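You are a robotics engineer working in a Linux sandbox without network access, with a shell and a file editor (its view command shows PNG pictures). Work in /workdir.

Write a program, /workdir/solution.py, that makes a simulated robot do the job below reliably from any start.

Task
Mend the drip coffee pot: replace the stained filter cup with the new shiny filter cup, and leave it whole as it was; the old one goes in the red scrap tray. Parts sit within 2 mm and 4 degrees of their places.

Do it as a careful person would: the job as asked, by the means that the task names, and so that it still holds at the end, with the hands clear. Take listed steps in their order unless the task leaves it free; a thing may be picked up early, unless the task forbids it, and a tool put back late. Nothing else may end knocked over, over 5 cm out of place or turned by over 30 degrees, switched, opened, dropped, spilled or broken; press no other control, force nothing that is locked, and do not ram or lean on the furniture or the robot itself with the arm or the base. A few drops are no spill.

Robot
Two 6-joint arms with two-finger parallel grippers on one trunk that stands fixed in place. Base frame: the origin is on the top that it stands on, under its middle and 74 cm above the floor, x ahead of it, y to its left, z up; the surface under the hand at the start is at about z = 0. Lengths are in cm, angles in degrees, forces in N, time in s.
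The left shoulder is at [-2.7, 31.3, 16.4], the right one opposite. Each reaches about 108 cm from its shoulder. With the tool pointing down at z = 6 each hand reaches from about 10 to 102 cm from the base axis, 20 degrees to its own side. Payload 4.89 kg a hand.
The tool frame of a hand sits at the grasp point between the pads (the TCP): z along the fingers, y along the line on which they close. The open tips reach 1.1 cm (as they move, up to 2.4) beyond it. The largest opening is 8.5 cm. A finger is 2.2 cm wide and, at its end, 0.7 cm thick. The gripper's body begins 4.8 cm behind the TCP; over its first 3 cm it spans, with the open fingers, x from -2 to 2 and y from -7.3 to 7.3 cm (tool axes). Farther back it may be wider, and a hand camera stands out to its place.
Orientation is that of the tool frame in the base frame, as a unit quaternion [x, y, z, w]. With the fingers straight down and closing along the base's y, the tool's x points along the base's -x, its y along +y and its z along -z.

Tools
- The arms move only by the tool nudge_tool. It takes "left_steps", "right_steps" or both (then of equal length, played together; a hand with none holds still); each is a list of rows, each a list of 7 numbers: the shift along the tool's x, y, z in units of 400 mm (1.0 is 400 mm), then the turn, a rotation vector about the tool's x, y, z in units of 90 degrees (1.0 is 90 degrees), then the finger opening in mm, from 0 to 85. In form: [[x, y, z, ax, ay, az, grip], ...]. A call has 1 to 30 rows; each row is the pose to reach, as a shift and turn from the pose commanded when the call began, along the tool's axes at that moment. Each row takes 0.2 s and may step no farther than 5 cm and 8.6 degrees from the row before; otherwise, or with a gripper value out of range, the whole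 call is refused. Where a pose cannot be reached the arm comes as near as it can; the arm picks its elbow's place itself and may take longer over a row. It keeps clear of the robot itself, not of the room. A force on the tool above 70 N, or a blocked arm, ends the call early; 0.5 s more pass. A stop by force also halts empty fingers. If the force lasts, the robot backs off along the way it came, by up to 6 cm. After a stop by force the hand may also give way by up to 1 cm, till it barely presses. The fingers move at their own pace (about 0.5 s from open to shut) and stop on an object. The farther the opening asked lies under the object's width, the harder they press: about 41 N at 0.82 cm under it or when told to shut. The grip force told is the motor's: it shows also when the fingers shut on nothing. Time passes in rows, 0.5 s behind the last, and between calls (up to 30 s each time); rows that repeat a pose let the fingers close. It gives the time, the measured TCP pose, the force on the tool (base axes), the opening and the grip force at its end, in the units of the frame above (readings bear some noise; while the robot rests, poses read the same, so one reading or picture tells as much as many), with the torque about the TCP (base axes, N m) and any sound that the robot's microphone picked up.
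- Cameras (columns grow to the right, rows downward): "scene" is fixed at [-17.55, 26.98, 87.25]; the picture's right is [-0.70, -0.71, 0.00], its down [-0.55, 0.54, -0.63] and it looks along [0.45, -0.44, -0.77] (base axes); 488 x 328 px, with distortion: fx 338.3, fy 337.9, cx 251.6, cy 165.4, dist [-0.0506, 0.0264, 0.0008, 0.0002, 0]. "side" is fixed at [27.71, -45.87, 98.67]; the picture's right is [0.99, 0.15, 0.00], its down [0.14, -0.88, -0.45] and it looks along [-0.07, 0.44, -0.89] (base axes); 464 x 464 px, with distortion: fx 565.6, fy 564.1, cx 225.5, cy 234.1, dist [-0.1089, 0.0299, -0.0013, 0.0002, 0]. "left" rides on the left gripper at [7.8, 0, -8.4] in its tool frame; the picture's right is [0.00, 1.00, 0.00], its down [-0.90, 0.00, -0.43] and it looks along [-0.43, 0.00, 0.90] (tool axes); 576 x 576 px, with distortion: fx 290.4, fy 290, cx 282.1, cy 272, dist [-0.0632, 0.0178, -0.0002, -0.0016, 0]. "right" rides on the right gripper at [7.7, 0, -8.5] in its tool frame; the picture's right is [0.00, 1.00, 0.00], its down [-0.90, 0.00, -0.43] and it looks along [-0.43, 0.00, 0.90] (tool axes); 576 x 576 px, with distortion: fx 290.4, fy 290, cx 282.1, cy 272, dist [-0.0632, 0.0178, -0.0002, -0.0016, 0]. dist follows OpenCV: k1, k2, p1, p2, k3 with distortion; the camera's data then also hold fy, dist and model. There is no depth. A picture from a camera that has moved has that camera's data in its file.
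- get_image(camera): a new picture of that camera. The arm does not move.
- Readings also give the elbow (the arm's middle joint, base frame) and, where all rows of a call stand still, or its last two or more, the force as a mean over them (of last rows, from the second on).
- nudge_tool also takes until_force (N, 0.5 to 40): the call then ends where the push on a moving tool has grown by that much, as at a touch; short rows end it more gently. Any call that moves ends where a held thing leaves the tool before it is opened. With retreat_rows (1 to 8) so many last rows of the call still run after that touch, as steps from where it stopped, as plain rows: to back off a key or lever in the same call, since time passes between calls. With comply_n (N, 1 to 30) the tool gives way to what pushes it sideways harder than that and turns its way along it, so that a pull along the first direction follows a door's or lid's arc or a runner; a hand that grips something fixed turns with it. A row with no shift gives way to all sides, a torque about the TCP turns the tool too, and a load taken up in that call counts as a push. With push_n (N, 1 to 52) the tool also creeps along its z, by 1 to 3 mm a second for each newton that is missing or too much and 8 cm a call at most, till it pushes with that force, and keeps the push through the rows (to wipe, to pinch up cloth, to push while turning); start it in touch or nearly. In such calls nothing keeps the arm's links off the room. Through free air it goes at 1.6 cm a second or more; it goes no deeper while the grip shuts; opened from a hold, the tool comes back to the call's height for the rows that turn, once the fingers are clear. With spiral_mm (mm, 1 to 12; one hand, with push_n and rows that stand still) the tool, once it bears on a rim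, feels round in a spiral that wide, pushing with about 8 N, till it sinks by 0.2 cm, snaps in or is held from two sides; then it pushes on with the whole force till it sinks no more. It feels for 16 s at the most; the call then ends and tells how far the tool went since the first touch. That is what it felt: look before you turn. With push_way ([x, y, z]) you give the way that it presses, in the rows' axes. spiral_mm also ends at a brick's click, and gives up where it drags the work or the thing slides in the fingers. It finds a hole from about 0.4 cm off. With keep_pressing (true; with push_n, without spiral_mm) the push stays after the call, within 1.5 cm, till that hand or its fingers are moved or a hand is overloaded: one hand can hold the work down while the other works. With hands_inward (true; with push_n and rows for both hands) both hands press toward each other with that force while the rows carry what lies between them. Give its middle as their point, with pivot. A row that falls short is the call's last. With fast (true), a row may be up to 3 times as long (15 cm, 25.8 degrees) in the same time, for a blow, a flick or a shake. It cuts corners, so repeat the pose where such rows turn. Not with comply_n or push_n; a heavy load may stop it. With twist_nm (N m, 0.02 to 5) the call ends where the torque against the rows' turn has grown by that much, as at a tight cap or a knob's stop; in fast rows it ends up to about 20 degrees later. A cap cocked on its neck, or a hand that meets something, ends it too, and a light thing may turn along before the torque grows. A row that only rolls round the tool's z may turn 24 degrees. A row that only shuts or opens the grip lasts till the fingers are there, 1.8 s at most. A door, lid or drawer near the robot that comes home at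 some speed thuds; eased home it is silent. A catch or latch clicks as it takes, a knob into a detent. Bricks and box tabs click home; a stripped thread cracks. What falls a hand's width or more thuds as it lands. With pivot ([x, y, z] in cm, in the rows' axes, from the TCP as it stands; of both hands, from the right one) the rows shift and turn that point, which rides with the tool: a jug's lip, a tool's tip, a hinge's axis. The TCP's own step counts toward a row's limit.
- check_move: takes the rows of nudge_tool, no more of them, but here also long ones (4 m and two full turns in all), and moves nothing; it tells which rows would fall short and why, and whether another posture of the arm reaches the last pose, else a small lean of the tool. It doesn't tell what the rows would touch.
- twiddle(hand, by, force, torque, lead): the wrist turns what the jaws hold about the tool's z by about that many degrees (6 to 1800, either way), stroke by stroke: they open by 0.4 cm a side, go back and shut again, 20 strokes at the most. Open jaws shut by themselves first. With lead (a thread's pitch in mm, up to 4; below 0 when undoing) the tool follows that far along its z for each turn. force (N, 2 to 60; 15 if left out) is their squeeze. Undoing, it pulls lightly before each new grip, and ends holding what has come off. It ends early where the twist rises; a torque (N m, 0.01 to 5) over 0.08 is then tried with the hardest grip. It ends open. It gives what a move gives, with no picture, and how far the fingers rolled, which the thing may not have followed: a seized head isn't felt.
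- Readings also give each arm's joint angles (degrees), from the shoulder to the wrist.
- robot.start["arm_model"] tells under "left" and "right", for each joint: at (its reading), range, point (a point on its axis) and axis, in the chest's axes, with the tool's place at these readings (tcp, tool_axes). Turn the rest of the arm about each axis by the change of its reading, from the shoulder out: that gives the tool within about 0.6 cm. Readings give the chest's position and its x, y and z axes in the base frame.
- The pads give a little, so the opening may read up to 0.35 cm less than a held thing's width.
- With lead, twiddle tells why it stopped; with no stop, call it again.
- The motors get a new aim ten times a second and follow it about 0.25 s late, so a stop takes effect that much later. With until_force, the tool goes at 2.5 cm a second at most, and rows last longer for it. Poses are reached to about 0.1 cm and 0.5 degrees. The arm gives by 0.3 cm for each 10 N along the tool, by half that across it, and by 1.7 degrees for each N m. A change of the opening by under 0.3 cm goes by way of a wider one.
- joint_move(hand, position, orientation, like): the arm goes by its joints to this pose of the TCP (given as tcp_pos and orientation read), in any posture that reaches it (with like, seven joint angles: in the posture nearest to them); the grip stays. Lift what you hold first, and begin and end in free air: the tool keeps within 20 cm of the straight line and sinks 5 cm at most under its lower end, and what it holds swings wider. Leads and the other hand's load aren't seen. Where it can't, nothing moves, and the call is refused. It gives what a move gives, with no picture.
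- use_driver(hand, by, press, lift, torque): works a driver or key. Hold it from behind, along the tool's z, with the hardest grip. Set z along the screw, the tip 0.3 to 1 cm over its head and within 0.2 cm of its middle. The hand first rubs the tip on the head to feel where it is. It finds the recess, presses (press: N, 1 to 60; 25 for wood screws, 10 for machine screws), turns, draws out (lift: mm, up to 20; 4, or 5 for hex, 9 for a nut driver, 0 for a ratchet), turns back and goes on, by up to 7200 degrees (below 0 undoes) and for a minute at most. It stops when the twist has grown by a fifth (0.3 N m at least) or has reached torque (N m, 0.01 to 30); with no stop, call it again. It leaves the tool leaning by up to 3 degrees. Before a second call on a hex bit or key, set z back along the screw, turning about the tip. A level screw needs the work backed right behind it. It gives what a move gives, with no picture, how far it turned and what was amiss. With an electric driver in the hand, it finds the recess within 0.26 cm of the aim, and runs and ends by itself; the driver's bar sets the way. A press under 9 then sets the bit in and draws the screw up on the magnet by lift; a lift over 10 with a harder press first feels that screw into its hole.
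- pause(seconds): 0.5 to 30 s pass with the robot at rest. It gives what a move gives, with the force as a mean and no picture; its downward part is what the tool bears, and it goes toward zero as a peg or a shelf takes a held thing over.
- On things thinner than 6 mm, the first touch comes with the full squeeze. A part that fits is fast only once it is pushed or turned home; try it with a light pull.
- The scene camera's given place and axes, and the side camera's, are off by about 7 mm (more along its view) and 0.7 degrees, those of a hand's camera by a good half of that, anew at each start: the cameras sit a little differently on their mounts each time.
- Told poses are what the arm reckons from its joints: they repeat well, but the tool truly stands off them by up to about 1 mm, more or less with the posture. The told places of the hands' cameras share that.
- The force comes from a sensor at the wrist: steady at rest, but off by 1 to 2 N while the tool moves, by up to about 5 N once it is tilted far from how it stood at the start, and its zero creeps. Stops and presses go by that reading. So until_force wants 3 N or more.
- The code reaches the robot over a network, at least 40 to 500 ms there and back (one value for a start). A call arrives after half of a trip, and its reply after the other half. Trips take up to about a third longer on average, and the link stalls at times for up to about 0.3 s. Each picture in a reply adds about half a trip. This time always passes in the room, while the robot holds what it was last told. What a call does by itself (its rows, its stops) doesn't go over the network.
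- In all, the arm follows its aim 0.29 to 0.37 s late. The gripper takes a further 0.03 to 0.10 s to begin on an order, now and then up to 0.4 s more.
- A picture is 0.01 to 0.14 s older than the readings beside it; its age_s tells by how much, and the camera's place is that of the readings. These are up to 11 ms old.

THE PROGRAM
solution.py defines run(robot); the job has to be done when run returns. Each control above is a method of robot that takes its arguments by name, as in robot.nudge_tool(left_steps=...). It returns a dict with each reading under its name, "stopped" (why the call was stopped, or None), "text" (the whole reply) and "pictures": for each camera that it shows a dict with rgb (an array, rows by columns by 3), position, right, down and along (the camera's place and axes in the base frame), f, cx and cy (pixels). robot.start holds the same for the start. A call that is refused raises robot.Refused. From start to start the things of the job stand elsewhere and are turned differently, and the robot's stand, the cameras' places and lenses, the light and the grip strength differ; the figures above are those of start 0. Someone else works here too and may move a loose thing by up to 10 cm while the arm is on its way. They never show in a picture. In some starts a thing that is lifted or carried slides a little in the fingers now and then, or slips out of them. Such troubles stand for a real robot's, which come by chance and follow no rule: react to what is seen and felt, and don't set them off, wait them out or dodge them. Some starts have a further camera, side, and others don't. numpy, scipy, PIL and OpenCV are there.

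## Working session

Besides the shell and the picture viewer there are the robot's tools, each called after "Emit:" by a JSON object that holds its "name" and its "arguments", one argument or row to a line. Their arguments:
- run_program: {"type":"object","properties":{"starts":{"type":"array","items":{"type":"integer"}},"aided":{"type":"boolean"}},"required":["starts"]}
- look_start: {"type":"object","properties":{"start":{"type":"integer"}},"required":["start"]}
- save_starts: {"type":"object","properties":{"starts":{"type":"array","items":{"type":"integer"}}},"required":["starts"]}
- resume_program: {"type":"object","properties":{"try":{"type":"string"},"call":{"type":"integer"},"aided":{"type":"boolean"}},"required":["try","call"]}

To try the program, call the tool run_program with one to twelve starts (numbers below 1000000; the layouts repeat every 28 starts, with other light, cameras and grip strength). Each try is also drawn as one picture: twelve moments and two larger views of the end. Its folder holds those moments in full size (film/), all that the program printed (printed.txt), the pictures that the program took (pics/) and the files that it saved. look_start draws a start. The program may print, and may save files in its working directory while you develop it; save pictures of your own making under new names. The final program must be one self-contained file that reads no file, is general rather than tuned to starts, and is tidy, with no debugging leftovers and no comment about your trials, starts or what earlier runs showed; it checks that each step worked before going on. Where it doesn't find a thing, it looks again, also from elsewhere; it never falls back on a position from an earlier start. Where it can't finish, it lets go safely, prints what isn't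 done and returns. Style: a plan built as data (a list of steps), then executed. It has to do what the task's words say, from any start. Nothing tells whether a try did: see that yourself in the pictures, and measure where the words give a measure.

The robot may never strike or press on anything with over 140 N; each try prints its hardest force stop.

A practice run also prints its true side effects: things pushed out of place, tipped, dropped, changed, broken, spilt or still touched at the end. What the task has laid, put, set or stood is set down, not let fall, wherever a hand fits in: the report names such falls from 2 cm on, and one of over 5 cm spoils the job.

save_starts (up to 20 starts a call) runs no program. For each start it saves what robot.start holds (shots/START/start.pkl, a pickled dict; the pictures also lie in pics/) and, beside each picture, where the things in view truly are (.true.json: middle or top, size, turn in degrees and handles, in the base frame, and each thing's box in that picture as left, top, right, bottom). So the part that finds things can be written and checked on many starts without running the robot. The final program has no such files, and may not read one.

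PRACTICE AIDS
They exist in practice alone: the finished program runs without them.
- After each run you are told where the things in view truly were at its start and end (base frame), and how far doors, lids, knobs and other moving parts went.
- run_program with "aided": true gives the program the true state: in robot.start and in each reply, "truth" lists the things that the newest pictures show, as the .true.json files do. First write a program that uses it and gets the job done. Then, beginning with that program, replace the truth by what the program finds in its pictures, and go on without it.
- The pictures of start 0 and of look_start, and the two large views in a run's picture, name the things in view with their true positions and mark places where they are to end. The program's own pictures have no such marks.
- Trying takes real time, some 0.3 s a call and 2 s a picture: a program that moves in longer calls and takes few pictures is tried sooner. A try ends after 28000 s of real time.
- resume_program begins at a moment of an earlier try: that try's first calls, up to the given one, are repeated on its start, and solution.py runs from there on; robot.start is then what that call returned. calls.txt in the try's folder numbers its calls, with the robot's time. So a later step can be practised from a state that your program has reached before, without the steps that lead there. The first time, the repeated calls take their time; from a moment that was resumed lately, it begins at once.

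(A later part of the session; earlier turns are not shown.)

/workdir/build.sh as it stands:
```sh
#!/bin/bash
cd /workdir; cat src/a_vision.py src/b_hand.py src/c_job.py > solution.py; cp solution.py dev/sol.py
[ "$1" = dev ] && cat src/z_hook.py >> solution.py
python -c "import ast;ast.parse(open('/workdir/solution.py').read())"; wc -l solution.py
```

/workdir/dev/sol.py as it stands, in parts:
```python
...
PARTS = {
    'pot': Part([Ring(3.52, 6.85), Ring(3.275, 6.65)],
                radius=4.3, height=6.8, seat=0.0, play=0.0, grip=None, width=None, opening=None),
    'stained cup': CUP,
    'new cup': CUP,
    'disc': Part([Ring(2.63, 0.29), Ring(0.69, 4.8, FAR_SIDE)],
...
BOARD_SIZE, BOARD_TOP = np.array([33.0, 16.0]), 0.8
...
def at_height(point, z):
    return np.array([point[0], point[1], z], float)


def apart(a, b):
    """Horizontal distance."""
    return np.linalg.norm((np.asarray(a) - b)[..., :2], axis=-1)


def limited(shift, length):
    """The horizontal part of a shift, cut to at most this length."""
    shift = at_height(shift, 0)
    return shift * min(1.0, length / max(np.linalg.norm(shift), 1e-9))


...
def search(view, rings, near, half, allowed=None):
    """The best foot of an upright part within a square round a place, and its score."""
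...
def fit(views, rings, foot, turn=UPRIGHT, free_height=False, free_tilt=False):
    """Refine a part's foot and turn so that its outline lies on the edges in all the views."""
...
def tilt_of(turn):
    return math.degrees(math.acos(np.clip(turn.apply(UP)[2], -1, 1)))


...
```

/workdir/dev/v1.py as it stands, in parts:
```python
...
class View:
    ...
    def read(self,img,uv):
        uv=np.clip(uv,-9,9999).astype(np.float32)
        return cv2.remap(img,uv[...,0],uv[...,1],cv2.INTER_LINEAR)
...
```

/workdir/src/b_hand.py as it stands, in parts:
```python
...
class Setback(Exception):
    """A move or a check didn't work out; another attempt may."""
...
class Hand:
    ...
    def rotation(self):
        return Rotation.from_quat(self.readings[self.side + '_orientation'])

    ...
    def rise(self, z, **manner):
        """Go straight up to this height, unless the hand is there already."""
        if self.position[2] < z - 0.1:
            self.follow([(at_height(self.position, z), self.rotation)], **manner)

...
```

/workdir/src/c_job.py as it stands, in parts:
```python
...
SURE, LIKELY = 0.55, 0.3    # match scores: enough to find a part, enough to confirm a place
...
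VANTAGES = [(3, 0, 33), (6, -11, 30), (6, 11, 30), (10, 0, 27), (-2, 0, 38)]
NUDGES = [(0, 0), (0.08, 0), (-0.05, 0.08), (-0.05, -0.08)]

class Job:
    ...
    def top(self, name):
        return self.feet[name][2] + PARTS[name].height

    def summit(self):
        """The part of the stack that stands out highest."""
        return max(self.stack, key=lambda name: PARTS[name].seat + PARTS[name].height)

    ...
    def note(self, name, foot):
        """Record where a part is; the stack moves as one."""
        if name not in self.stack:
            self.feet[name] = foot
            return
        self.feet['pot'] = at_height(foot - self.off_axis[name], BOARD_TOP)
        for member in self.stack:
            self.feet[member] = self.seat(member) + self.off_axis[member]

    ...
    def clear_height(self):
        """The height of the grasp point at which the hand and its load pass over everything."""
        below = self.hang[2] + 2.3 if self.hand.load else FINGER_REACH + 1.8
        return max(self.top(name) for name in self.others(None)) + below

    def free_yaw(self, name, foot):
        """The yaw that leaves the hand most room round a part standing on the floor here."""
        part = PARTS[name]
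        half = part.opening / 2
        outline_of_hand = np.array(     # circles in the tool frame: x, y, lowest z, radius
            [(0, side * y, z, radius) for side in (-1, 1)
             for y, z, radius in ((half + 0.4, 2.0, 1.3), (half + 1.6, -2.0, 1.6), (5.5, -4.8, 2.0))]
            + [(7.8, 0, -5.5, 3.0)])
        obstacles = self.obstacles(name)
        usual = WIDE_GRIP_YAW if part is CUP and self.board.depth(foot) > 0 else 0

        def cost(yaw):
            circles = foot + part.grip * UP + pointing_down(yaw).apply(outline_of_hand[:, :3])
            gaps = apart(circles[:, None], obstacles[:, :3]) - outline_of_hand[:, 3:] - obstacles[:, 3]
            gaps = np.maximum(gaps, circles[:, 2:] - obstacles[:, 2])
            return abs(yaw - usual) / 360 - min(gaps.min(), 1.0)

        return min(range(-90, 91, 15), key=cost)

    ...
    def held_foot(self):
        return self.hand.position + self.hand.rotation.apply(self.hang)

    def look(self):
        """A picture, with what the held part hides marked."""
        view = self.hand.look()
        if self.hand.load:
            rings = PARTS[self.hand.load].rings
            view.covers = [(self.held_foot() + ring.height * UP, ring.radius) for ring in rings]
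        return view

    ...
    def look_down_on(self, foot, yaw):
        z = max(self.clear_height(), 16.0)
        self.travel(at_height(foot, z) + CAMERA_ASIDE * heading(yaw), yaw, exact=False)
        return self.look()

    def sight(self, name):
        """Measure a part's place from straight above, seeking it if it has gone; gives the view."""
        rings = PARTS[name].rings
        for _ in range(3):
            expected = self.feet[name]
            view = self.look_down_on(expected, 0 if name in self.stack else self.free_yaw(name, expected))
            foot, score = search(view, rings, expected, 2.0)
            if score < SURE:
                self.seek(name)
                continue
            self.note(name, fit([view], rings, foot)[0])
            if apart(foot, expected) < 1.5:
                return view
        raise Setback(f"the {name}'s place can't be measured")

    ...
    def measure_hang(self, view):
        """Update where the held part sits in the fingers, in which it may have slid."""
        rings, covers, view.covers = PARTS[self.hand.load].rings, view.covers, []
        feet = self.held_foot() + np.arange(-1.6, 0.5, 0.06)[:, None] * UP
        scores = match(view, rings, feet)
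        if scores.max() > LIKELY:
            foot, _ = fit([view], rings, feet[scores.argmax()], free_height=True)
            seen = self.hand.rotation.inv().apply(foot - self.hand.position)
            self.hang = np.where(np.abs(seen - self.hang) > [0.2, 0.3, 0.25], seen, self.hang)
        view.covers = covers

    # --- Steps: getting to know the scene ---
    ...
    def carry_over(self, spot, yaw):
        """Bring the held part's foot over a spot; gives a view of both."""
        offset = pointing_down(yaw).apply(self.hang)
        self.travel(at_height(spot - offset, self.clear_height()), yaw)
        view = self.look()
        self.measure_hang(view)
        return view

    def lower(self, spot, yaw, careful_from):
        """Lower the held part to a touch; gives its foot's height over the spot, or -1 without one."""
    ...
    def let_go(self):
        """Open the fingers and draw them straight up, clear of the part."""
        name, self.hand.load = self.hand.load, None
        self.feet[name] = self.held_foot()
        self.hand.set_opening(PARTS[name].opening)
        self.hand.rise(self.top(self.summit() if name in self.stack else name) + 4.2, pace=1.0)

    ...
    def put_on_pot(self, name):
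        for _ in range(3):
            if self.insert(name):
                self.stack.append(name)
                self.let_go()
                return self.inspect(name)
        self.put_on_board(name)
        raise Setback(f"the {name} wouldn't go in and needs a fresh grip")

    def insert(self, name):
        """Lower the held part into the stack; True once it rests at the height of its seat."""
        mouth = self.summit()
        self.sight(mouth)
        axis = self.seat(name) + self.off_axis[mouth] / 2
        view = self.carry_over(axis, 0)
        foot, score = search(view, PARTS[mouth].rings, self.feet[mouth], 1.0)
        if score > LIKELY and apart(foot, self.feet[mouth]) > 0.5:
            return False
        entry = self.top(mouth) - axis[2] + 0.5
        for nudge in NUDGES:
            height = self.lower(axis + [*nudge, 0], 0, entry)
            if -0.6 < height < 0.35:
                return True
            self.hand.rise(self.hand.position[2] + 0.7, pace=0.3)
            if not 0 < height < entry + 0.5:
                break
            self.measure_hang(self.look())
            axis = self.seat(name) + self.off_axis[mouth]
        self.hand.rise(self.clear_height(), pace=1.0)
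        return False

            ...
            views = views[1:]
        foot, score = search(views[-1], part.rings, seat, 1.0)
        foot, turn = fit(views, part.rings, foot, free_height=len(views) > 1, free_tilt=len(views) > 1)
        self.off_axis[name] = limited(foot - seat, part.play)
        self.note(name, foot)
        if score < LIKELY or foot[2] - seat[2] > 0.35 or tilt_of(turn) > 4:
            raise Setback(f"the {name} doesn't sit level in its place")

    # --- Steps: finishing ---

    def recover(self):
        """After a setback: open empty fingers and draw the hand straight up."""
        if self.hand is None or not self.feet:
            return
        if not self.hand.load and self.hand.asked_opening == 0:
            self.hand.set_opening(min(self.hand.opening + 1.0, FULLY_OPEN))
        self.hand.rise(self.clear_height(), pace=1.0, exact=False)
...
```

```bash
cd /workdir; wc -l src/*; cut -c1-210 runs/014_start28/trace.txt | grep -v "PIC" | sed -e 's/transfer\///' | awk 'NR>28' | grep -E "fit|search|LOWER|lower|solve|!!!|heard" | cut -c1-190
```

```text
  352 src/a_vision.py
  106 src/b_hand.py
  492 src/c_job.py
   55 src/z_hook.py
 1005 total
     search stained cup half 2.5 d [-0.12 -0.48  0.  ] score 0.80
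     search stained cup half 2.5 d [0. 0. 0.] score 0.93
     fit stained cup n1 [ 24.69 -23.77   0.8 ] d [0.05 0.06 0.  ] tilt 0.0
     fit stained cup n1 [ 24.33 -23.67   0.81] d [0.04 0.05 0.01] tilt 0.0
     fit stained cup n1 [ 24.75 -23.82   0.81] d [-0.02  0.01  0.01] tilt 0.0
     fit stained cup n1 [ 24.6  -24.21   0.8 ] d [0.07 0.1  0.  ] tilt 0.0
     fit stained cup n1 [ 24.64 -23.82   0.81] d [-0.    0.01  0.01] tilt 0.0
     solve_mount [-0.09 -0.21  0.2   0.16 -0.11  0.12]
     search lid half 0.5 d [0. 0. 0.] score 0.90
     search lid half 0.5 d [0. 0. 0.] score 0.85
     search lid half 0.5 d [0.08 0.   0.  ] score 0.85
     search lid half 0.5 d [0. 0. 0.] score 0.92
     search lid half 0.5 d [-0.08  0.    0.  ] score 0.83
     fit lid n1 [ 21.86 -11.32  12.2 ] d [ 0.01 -0.02  0.  ] tilt 0.0
     fit lid n1 [ 21.83 -11.27  12.2 ] d [-0.02  0.03  0.  ] tilt 0.0
     fit lid n1 [ 21.86 -11.3   12.2 ] d [-0.07  0.01 -0.  ] tilt 0.0
     fit lid n1 [ 21.83 -11.28  12.2 ] d [-0.02  0.03  0.  ] tilt 0.0
     fit lid n1 [ 21.85 -11.3   12.2 ] d [ 0.08 -0.    0.  ] tilt 0.0
     search stained cup half 0.5 d [0. 0. 0.] score 0.88
     search stained cup half 0.5 d [0. 0. 0.] score 0.93
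     search stained cup half 0.5 d [0. 0. 0.] score 0.96
     search stained cup half 0.5 d [0. 0. 0.] score 0.80
     search stained cup half 0.5 d [0. 0. 0.] score 0.95
     fit stained cup n1 [ 24.41 -23.8    0.8 ] d [-0.01 -0.01  0.  ] tilt 0.0
     fit stained cup n1 [ 24.41 -23.8    0.8 ] d [-0. -0.  0.] tilt 0.0
     fit stained cup n1 [ 24.44 -23.8    0.8 ] d [ 0.02 -0.01  0.  ] tilt 0.0
     fit stained cup n1 [ 24.41 -23.8    0.8 ] d [ 0. -0.  0.] tilt 0.0
     fit stained cup n1 [ 24.41 -23.8    0.8 ] d [-0. -0.  0.] tilt 0.0
     solve_mount [-0.08 -0.22  0.22  0.15 -0.14  0.14]
     fit lid n1 [ 21.86 -11.33  12.2 ] d [ 0.02 -0.03  0.  ] tilt 0.0
     fit lid n1 [ 21.83 -11.28  12.2 ] d [-0.01  0.01  0.  ] tilt 0.0
     fit lid n1 [ 21.85 -11.29  12.2 ] d [ 0.01  0.   -0.  ] tilt 0.0
     fit lid n1 [ 21.83 -11.26  12.2 ] d [-0.01  0.03 -0.  ] tilt 0.0
     fit lid n1 [ 21.84 -11.3   12.2 ] d [ 0. -0.  0.] tilt 0.0
     fit stained cup n1 [ 24.4 -23.8   0.8] d [-0.01 -0.01  0.  ] tilt 0.0
     fit stained cup n1 [ 24.4  -23.79   0.8 ] d [-0. -0. -0.] tilt 0.0
     fit stained cup n1 [ 24.42 -23.79   0.8 ] d [0.02 0.   0.  ] tilt 0.0
     fit stained cup n1 [ 24.41 -23.78   0.8 ] d [-0.    0.01  0.  ] tilt 0.0
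     fit stained cup n1 [ 24.41 -23.78   0.8 ] d [-0.    0.01 -0.  ] tilt 0.0
     search lid half 2.0 d [-0.08  0.    0.  ] score 0.82
     fit lid n1 [ 21.81 -11.32  12.2 ] d [ 0.05 -0.03  0.  ] tilt 0.0
     search lid half 0.8 d [ 0.08 -0.08  0.  ] score 0.78
     fit lid n2 [ 21.81 -11.32  12.2 ] d [-0.  0.  0.] tilt 0.0
     fit lid n1 [26.59  1.33 16.8 ] d [ 0.08  0.07 -0.06] tilt 0.0
28 put_on_board/set_down/lower t62 [26.47  1.34 22.08] err [-0.01 -0.03 -0.01] yaw 0 op 1.8 F [1.1, 0.1, -1.0]  HELD err [-0.07  0.01  0.09] tilt 0 
30 put_on_board/set_down/lower t69 [26.47  1.34  7.08] err [ 0.02 -0.03  0.05] yaw -0 op 1.8 F [0.8, 1.1, -1.1]  HELD err [-0.13  0.04  0.15] tilt 0 
31 put_on_board/set_down/lower t72 [26.47  1.34  5.28] err [-0.04 -0.03  0.89] yaw -0 op 1.8 F [0.9, 0.9, -0.4] stopped in row 9 (left hand):  HELD err [-0.1   0.02  0.09] tilt 0 
  LOWER lid 0.09 hang [0.04 0.   5.28]
     search dish half 2.0 d [0.   0.08 0.  ] score 0.95
     fit dish n1 [ 21.81 -11.29  11.61] d [-0.   -0.04  0.01] tilt 0.0
     search dish half 0.8 d [0. 0. 0.] score 0.88
     fit dish n2 [ 21.8  -11.29  11.61] d [-0.   -0.01  0.01] tilt 0.0
     fit dish n1 [18.19  1.94 15.1 ] d [-0.01  0.05 -0.02] tilt 0.0
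44 put_on_board/set_down/lower t92 [18.26  1.96 18.37] err [-0.01  0.02  0.09] yaw -0 op 1.27 F [0.4, 0.6, -0.9]  HELD err [ 0.02 -0.04 -0.01] tilt 0 
45 put_on_board/set_down/lower t98 [18.26  1.96  5.07] err [-0.06  0.04 -0.05] yaw 0 op 1.27 F [0.4, 0.8, 0.1]  HELD err [-0.02  0.02  0.05] tilt 0 
46 put_on_board/set_down/lower t101 [18.26  1.96  3.27] err [-0.01  0.02  0.81] yaw 0 op 1.27 F [0.2, 0.3, 0.5] stopped in row 9 (left hand):  HELD err [ 0.03 -0.01  0.01] tilt 0 
  LOWER dish 0.01 hang [0.02 0.   3.27]
     search stained cup half 2.0 d [0. 0. 0.] score 0.89
     fit stained cup n1 [ 21.82 -11.28   6.  ] d [0.01 0.02 0.  ] tilt 0.0
     search stained cup half 0.8 d [0. 0. 0.] score 0.75
     fit stained cup n2 [ 21.82 -11.28   6.  ] d [-0.   -0.01  0.  ] tilt 0.0
     fit disc n1 [ 17.06 -24.    15.2 ] d [-0.02  0.09  0.12] tilt 0.0
59 put_on_board/set_down/lower t124 [ 17.06 -24.12  20.6 ] err [-0.01 -0.05  0.  ] yaw -0 op 1.4 F [1.1, 0.4, -0.9]  HELD err [-0.06  0.04  0.06] tilt 0 
60 put_on_board/set_down/lower t130 [ 17.06 -24.12   7.34] err [0.04 0.02 0.03] yaw 0 op 1.4 F [0.4, 0.6, -0.3]  HELD err [0.02 0.   0.03] tilt 0 
61 put_on_board/set_down/lower t133 [ 17.06 -24.12   5.54] err [ 0.04 -0.    0.81] yaw 0 op 1.4 F [1.4, 0.2, 0.2] stopped in row 11 (left hand): HELD err [ 0.02 -0.02  0.01] tilt 0 
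  LOWER disc 0.01 hang [0.   0.   5.54]
     search stained cup half 2.0 d [0.   0.08 0.  ] score 0.73
     fit stained cup n1 [ 21.83 -11.21   6.  ] d [ 0.02 -0.01  0.  ] tilt 0.0
     search stained cup half 0.8 d [0. 0. 0.] score 0.79
     fit stained cup n2 [ 21.84 -11.23   6.01] d [ 0.   -0.01  0.01] tilt 0.0
     fit stained cup n1 [25.99 13.88  9.86] d [-0.05  0.05  0.08] tilt 0.0
76 put_in_tray/set_down/lower t161 [25.89 13.91 14.36] err [-0.02  0.04  0.04] yaw 0 op 6.0 F [0.8, 0.3, -1.5]  HELD err [-0.04  0.06 -0.04] tilt 0 
77 put_in_tray/set_down/lower t166 [25.89 13.91  5.94] err [ 0.03  0.01 -0.02] yaw 0 op 6.0 F [1.1, 0.6, -1.0]  HELD err [0.01 0.03 0.08] tilt 0 
78 put_in_tray/set_down/lower t168 [25.89 13.91  4.14] err [-0.01 -0.07  0.79] yaw 0 op 6.0 F [0.8, 0.6, 0.5] stopped in row 9 (left hand):  HELD err [-0.05  0.01 -0.01] tilt 0 
  LOWER stained cup -0.01 hang [0.01 0.   4.54]
     search stained cup half 3.0 d [-0.33 -0.65  0.  ] score 0.71
     search stained cup half 2.0 d [0. 0. 0.] score 0.85
     fit stained cup n1 [ 24.4  -23.77   0.8 ] d [-0.01  0.02  0.  ] tilt 0.0
     search stained cup half 0.8 d [0. 0. 0.] score 0.86
     fit stained cup n2 [ 24.39 -23.78   0.82] d [-0.   -0.01  0.02] tilt 0.0
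     search pot half 2.0 d [ 0.   -0.09  0.  ] score 0.91
     fit pot n1 [ 21.83 -11.27   0.81] d [-0.01  0.05  0.01] tilt 0.0
     fit stained cup n1 [ 21.78 -11.24   9.96] d [ 0.01  0.07 -0.02] tilt 0.0
     search pot half 1.0 d [-0.18 -0.18  0.  ] score 0.82
95 put_on_pot/insert/lower t200 [ 21.8  -11.27  14.49] err [0.1  0.01 0.  ] yaw 0 op 5.95 F [0.8, 0.7, -0.8]  HELD err [-0.08  0.04  0.06] tilt 0 
96 put_on_pot/insert/lower t201 [ 21.8  -11.27  12.63] err [-0.02 -0.   -0.03] yaw -0 op 5.95 F [0.7, 0.7, -0.9]  HELD err [0.03 0.01 0.07] tilt 1 
97 put_on_pot/insert/lower t205 [ 21.8  -11.27   9.73] err [ 0.01 -0.05  0.83] yaw -0 op 5.95 F [1.4, 0.9, 0.4] stopped in row 17 (left hand): HELD err [0.04 0.01 0.03] tilt 0 
  LOWER new cup 0.03 hang [-0.02  0.    4.53]
     search stained cup half 1.0 d [0. 0. 0.] score 0.94
     fit stained cup n2 [ 21.82 -11.25   5.99] d [-0.01  0.02 -0.01] tilt 0.0
     search disc half 2.0 d [0.1 0.1 0. ] score 0.97
     fit disc n1 [ 17.11 -24.02   0.8 ] d [-0.04  0.   -0.  ] tilt 0.0
     search disc half 0.8 d [ 0.08 -0.08  0.  ] score 0.88
     fit disc n2 [ 17.12 -24.04   0.8 ] d [ 0.   -0.02  0.  ] tilt 0.0
     search stained cup half 2.0 d [0. 0. 0.] score 0.92
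     fit stained cup n1 [ 21.8  -11.25   6.  ] d [-0.02  0.    0.  ] tilt 0.0
     fit disc n1 [ 21.77 -11.17  15.18] d [-0.01  0.07  0.17] tilt 0.0
     search stained cup half 1.0 d [0. 0. 0.] score 0.85
115 put_on_pot/insert/lower t233 [ 21.81 -11.26  20.65] err [ 0.09 -0.01 -0.01] yaw 0 op 1.4 F [0.4, 0.5, -0.6]  HELD err [-0.05  0.01  0.  ] tilt 1 
116 put_on_pot/insert/lower t235 [ 21.81 -11.26  18.84] err [-0.04 -0.    0.  ] yaw 0 op 1.4 F [1.3, 1.2, -0.6]  HELD err [-0.05  0.06  0.  ] tilt 0 
118 put_on_pot/insert/lower t246 [ 21.81 -11.26  11.14] err [-0.    0.06  0.82] yaw 0 op 1.4 F [0.7, 0.8, 0.5] stopped in row 20 (left hand): HELD err [-0.01  0.02  0.02] tilt 0 
  LOWER disc 0.02 hang [0.01 0.   5.54]
     search disc half 1.0 d [0.   0.16 0.  ] score 0.62
     fit disc n1 [ 21.81 -11.12   6.4 ] d [ 0.   -0.01  0.  ] tilt 0.0
     search dish half 2.0 d [0.  0.1 0. ] score 0.89
     fit dish n1 [18.22  2.1   0.8 ] d [-0.02  0.04  0.  ] tilt 0.0
     search dish half 0.8 d [ 0.   -0.08  0.  ] score 0.89
     fit dish n2 [18.21  2.08  0.81] d [-0.   -0.02  0.01] tilt 0.0
     search stained cup half 2.0 d [0.   0.08 0.  ] score 0.83
     fit stained cup n1 [ 21.8  -11.2    6.01] d [ 0.   -0.03  0.01] tilt 0.0
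     fit dish n1 [ 21.81 -11.09  15.07] d [-0.    0.05 -0.03] tilt 0.0
     search stained cup half 1.0 d [0. 0. 0.] score 0.77
136 put_on_pot/insert/lower t273 [ 21.8  -11.21  18.37] err [-0.05 -0.   -0.02] yaw -0 op 1.27 F [1.4, 0.7, -0.9]  HELD err [-0.04 -0.01  0.06] tilt 0 
137 put_on_pot/insert/lower t275 [ 21.8  -11.21  16.59] err [ 0.03 -0.08  0.  ] yaw -0 op 1.27 F [0.9, 0.6, 0.0]  HELD err [-0.06  0.01  0.  ] tilt 0 
138 put_on_pot/insert/lower t279 [ 21.8  -11.21  14.09] err [-0.03  0.01  0.79] yaw -0 op 1.27 F [1.2, 0.4, 0.3] stopped in row 14 (left hand): HELD err [-0.02 -0.   -0.01] tilt 0 
  LOWER dish -0.01 hang [-0.    0.    3.29]
     search dish half 1.0 d [0.   0.08 0.  ] score 0.93
     fit dish n2 [ 21.79 -11.11  11.65] d [-0.02  0.02  0.05] tilt 0.4
     search lid half 2.0 d [0.  0.1 0. ] score 0.81
     fit lid n1 [26.46  1.42  0.8 ] d [ 0.04 -0.03  0.  ] tilt 0.0
     search lid half 0.8 d [0.08 0.   0.  ] score 0.74
     fit lid n2 [26.47  1.41  0.8 ] d [ 0.01 -0.01  0.  ] tilt 0.0
     search dish half 2.0 d [0. 0. 0.] score 0.94
     fit dish n1 [ 21.78 -11.12  11.61] d [-0.01 -0.01  0.01] tilt 0.0
     fit lid n1 [ 21.76 -11.11  16.58] d [-0.02  0.08  0.09] tilt 0.0
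     search dish half 1.0 d [ 0.   -0.08  0.  ] score 0.37
156 put_on_pot/insert/lower t305 [ 21.77 -11.18  21.88] err [ 0.01 -0.    0.  ] yaw -0 op 1.8 F [1.5, 1.0, -1.2]  HELD err [0.   0.01 0.02] tilt 0 
157 put_on_pot/insert/lower t307 [ 21.77 -11.18  20.06] err [-0.01 -0.    0.02] yaw 0 op 1.8 F [0.8, 1.2, -0.3]  HELD err [0.   0.05 0.02] tilt 1 
158 put_on_pot/insert/lower t312 [ 21.77 -11.18  16.76] err [0.01 0.02 0.77] yaw -0 op 1.8 F [0.8, 0.4, -0.2] stopped in row 21 (left hand): HELD err [-0.01  0.03 -0.03] tilt 0 
  LOWER lid -0.03 hang [-0.02  0.    5.36]
     search lid half 1.0 d [0.   0.08 0.  ] score 0.83
     fit lid n2 [ 21.9  -11.09  12.24] d [0.1  0.06 0.04] tilt 1.3
!!! Done: the pot is whole with the new cup, and the stained cup is in the tray.
```

View /workdir/runs/014_start28/film.png

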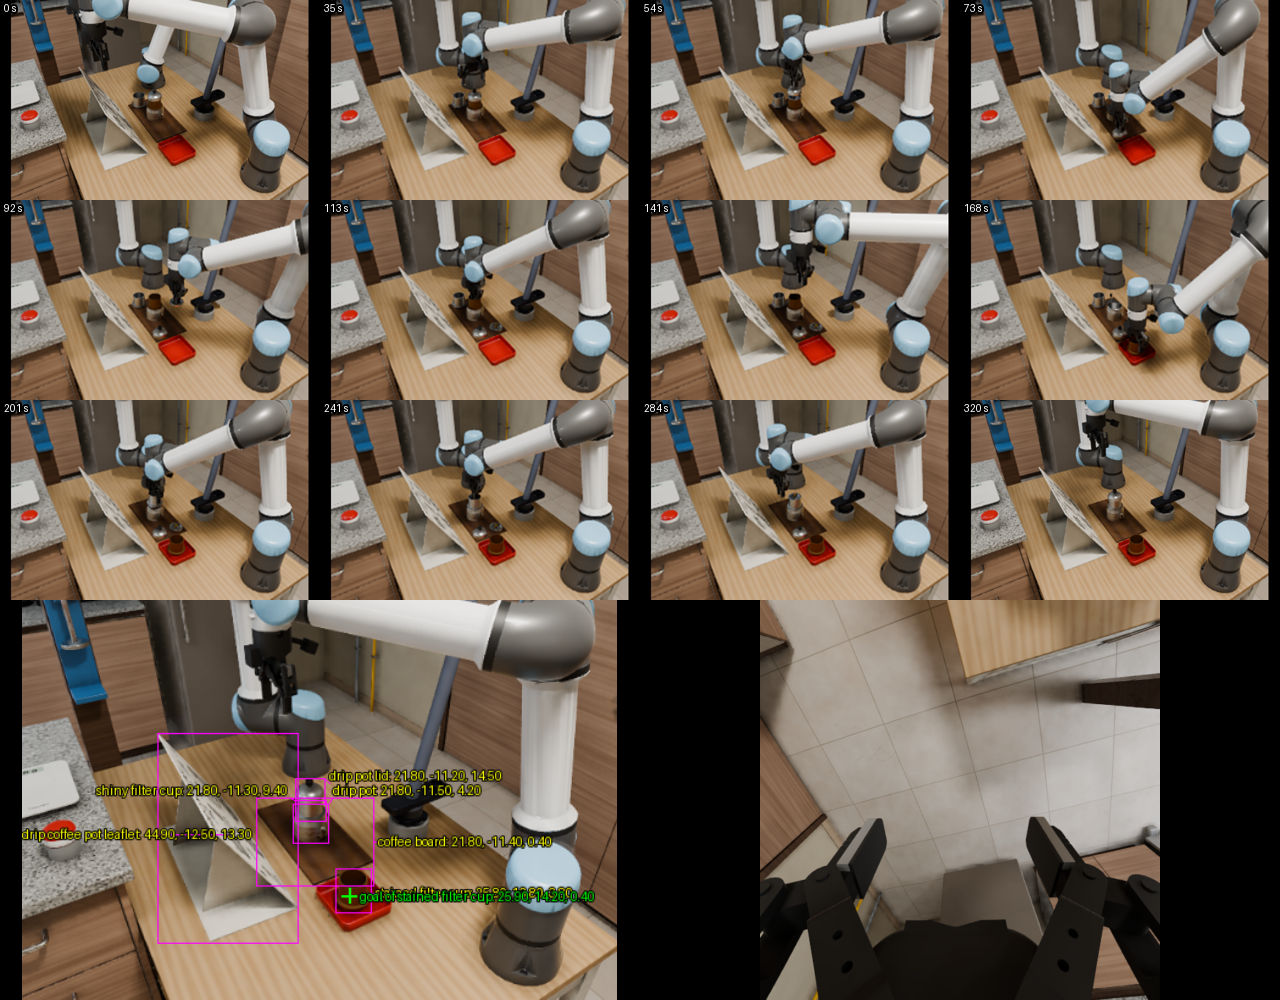

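```bash
cd /workdir; python - <<'EOF'
import re
p='src/c_job.py'; s=open(p).read()
def rep(a,b):
    global s
    assert s.count(a)==1,(s.count(a),a); s=s.replace(a,b)
rep("""        self.feet['pot'] = at_height(foot - self.off_axis[name], BOARD_TOP)
""","""        if name in self.feet and apart(foot, self.feet[name]) < 0.3:
            self.off_axis[name] = limited(foot - self.feet['pot'], PARTS[name].play)
        self.feet['pot'] = at_height(foot - self.off_axis[name], BOARD_TOP)
""")
rep('''"""Record where a part is; the stack moves as one."""''','''"""Record where a part is; beyond its play, a part of the stack takes the whole stack along."""''')
rep("""            [(0, side * y, z, radius) for side in (-1, 1)
             for y, z, radius in ((half + 0.4, 2.0, 1.3), (half + 1.6, -2.0, 1.6), (5.5, -4.8, 2.0))]
""","""            [(x, side * y, z, radius) for side in (-1, 1) for x in (-0.6, 0.6)
             for y, z, radius in ((half + 0.4, 2.0, 0.7), (half + 1.6, -2.0, 1.3), (5.5, -4.8, 1.8))]
""")
rep("""            foot, _ = fit([view], rings, feet[scores.argmax()], free_height=True)
            seen = self.hand.rotation.inv().apply(foot - self.hand.position)
            self.hang = np.where(np.abs(seen - self.hang) > [0.2, 0.3, 0.25], seen, self.hang)
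""","""            foot, _ = fit([view], rings, feet[scores.argmax()], free_height=True)
            if abs(foot[2] - self.held_foot()[2]) < 0.25:
                foot, _ = fit([view], rings, self.held_foot())
            self.hang = self.hand.rotation.inv().apply(foot - self.hand.position)
""")
rep("""        for _ in range(3):
            if self.insert(name):
""","""        for nudge in NUDGES:
            if self.insert(name, np.array(nudge)):
""")
a=s.index("    def insert(self"); b=s.index("    # --- Steps: finishing")
s=s[:a]+'''    def insert(self, name, nudge):
        """Lower the held part into the stack; True once it rests at the height of its seat."""
        mouth = self.summit()
        self.sight(mouth)
        seat = self.seat(name) + self.off_axis[mouth] / 2 + nudge
        view = self.carry_over(seat, 0)
        foot, score = search(view, PARTS[mouth].rings, self.feet[mouth], 1.0)
        if score > SURE and apart(foot, self.feet[mouth]) > 0.5:
            return False
        if -0.6 < self.lower(seat, 0, careful_from=self.top(mouth) - seat[2] + 0.5) < 0.35:
            return True
        self.hand.rise(self.clear_height(), pace=0.5)
        return False

    def inspect(self, name):
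        """See that a part on the pot sits level and fully home."""
        rings, seat = PARTS[name].rings, self.seat(name)
        close, above = self.look(), self.look_down_on(seat, 0)
        foot, score = search(above, rings, seat, 1.0)
        if score < LIKELY:
            raise Setback(f"the {name} doesn't show in its place")
        if name == self.summit():
            raised, turn = fit([close, above], rings, foot, free_height=True, free_tilt=True)
            if raised[2] - seat[2] > 0.35 or tilt_of(turn) > 4:
                raise Setback(f"the {name} doesn't sit level in its place")
            self.note(name, fit([above], rings, foot)[0])

'''+s[b:]
rep("NUDGES = [(0, 0), (0.08, 0), (-0.05, 0.08), (-0.05, -0.08)]","NUDGES = [(0, 0, 0), (0, 0, 0), (0.08, 0, 0), (-0.05, 0.08, 0), (-0.05, -0.08, 0)]")
rep("""                self.stack.append(name)
                self.let_go()
""","""                self.stack.append(name)
                self.let_go()
                self.note(name, self.feet[name])
""")
open(p,'w').write(s)
EOF
./build.sh dev
```

```text
1001 solution.py
```

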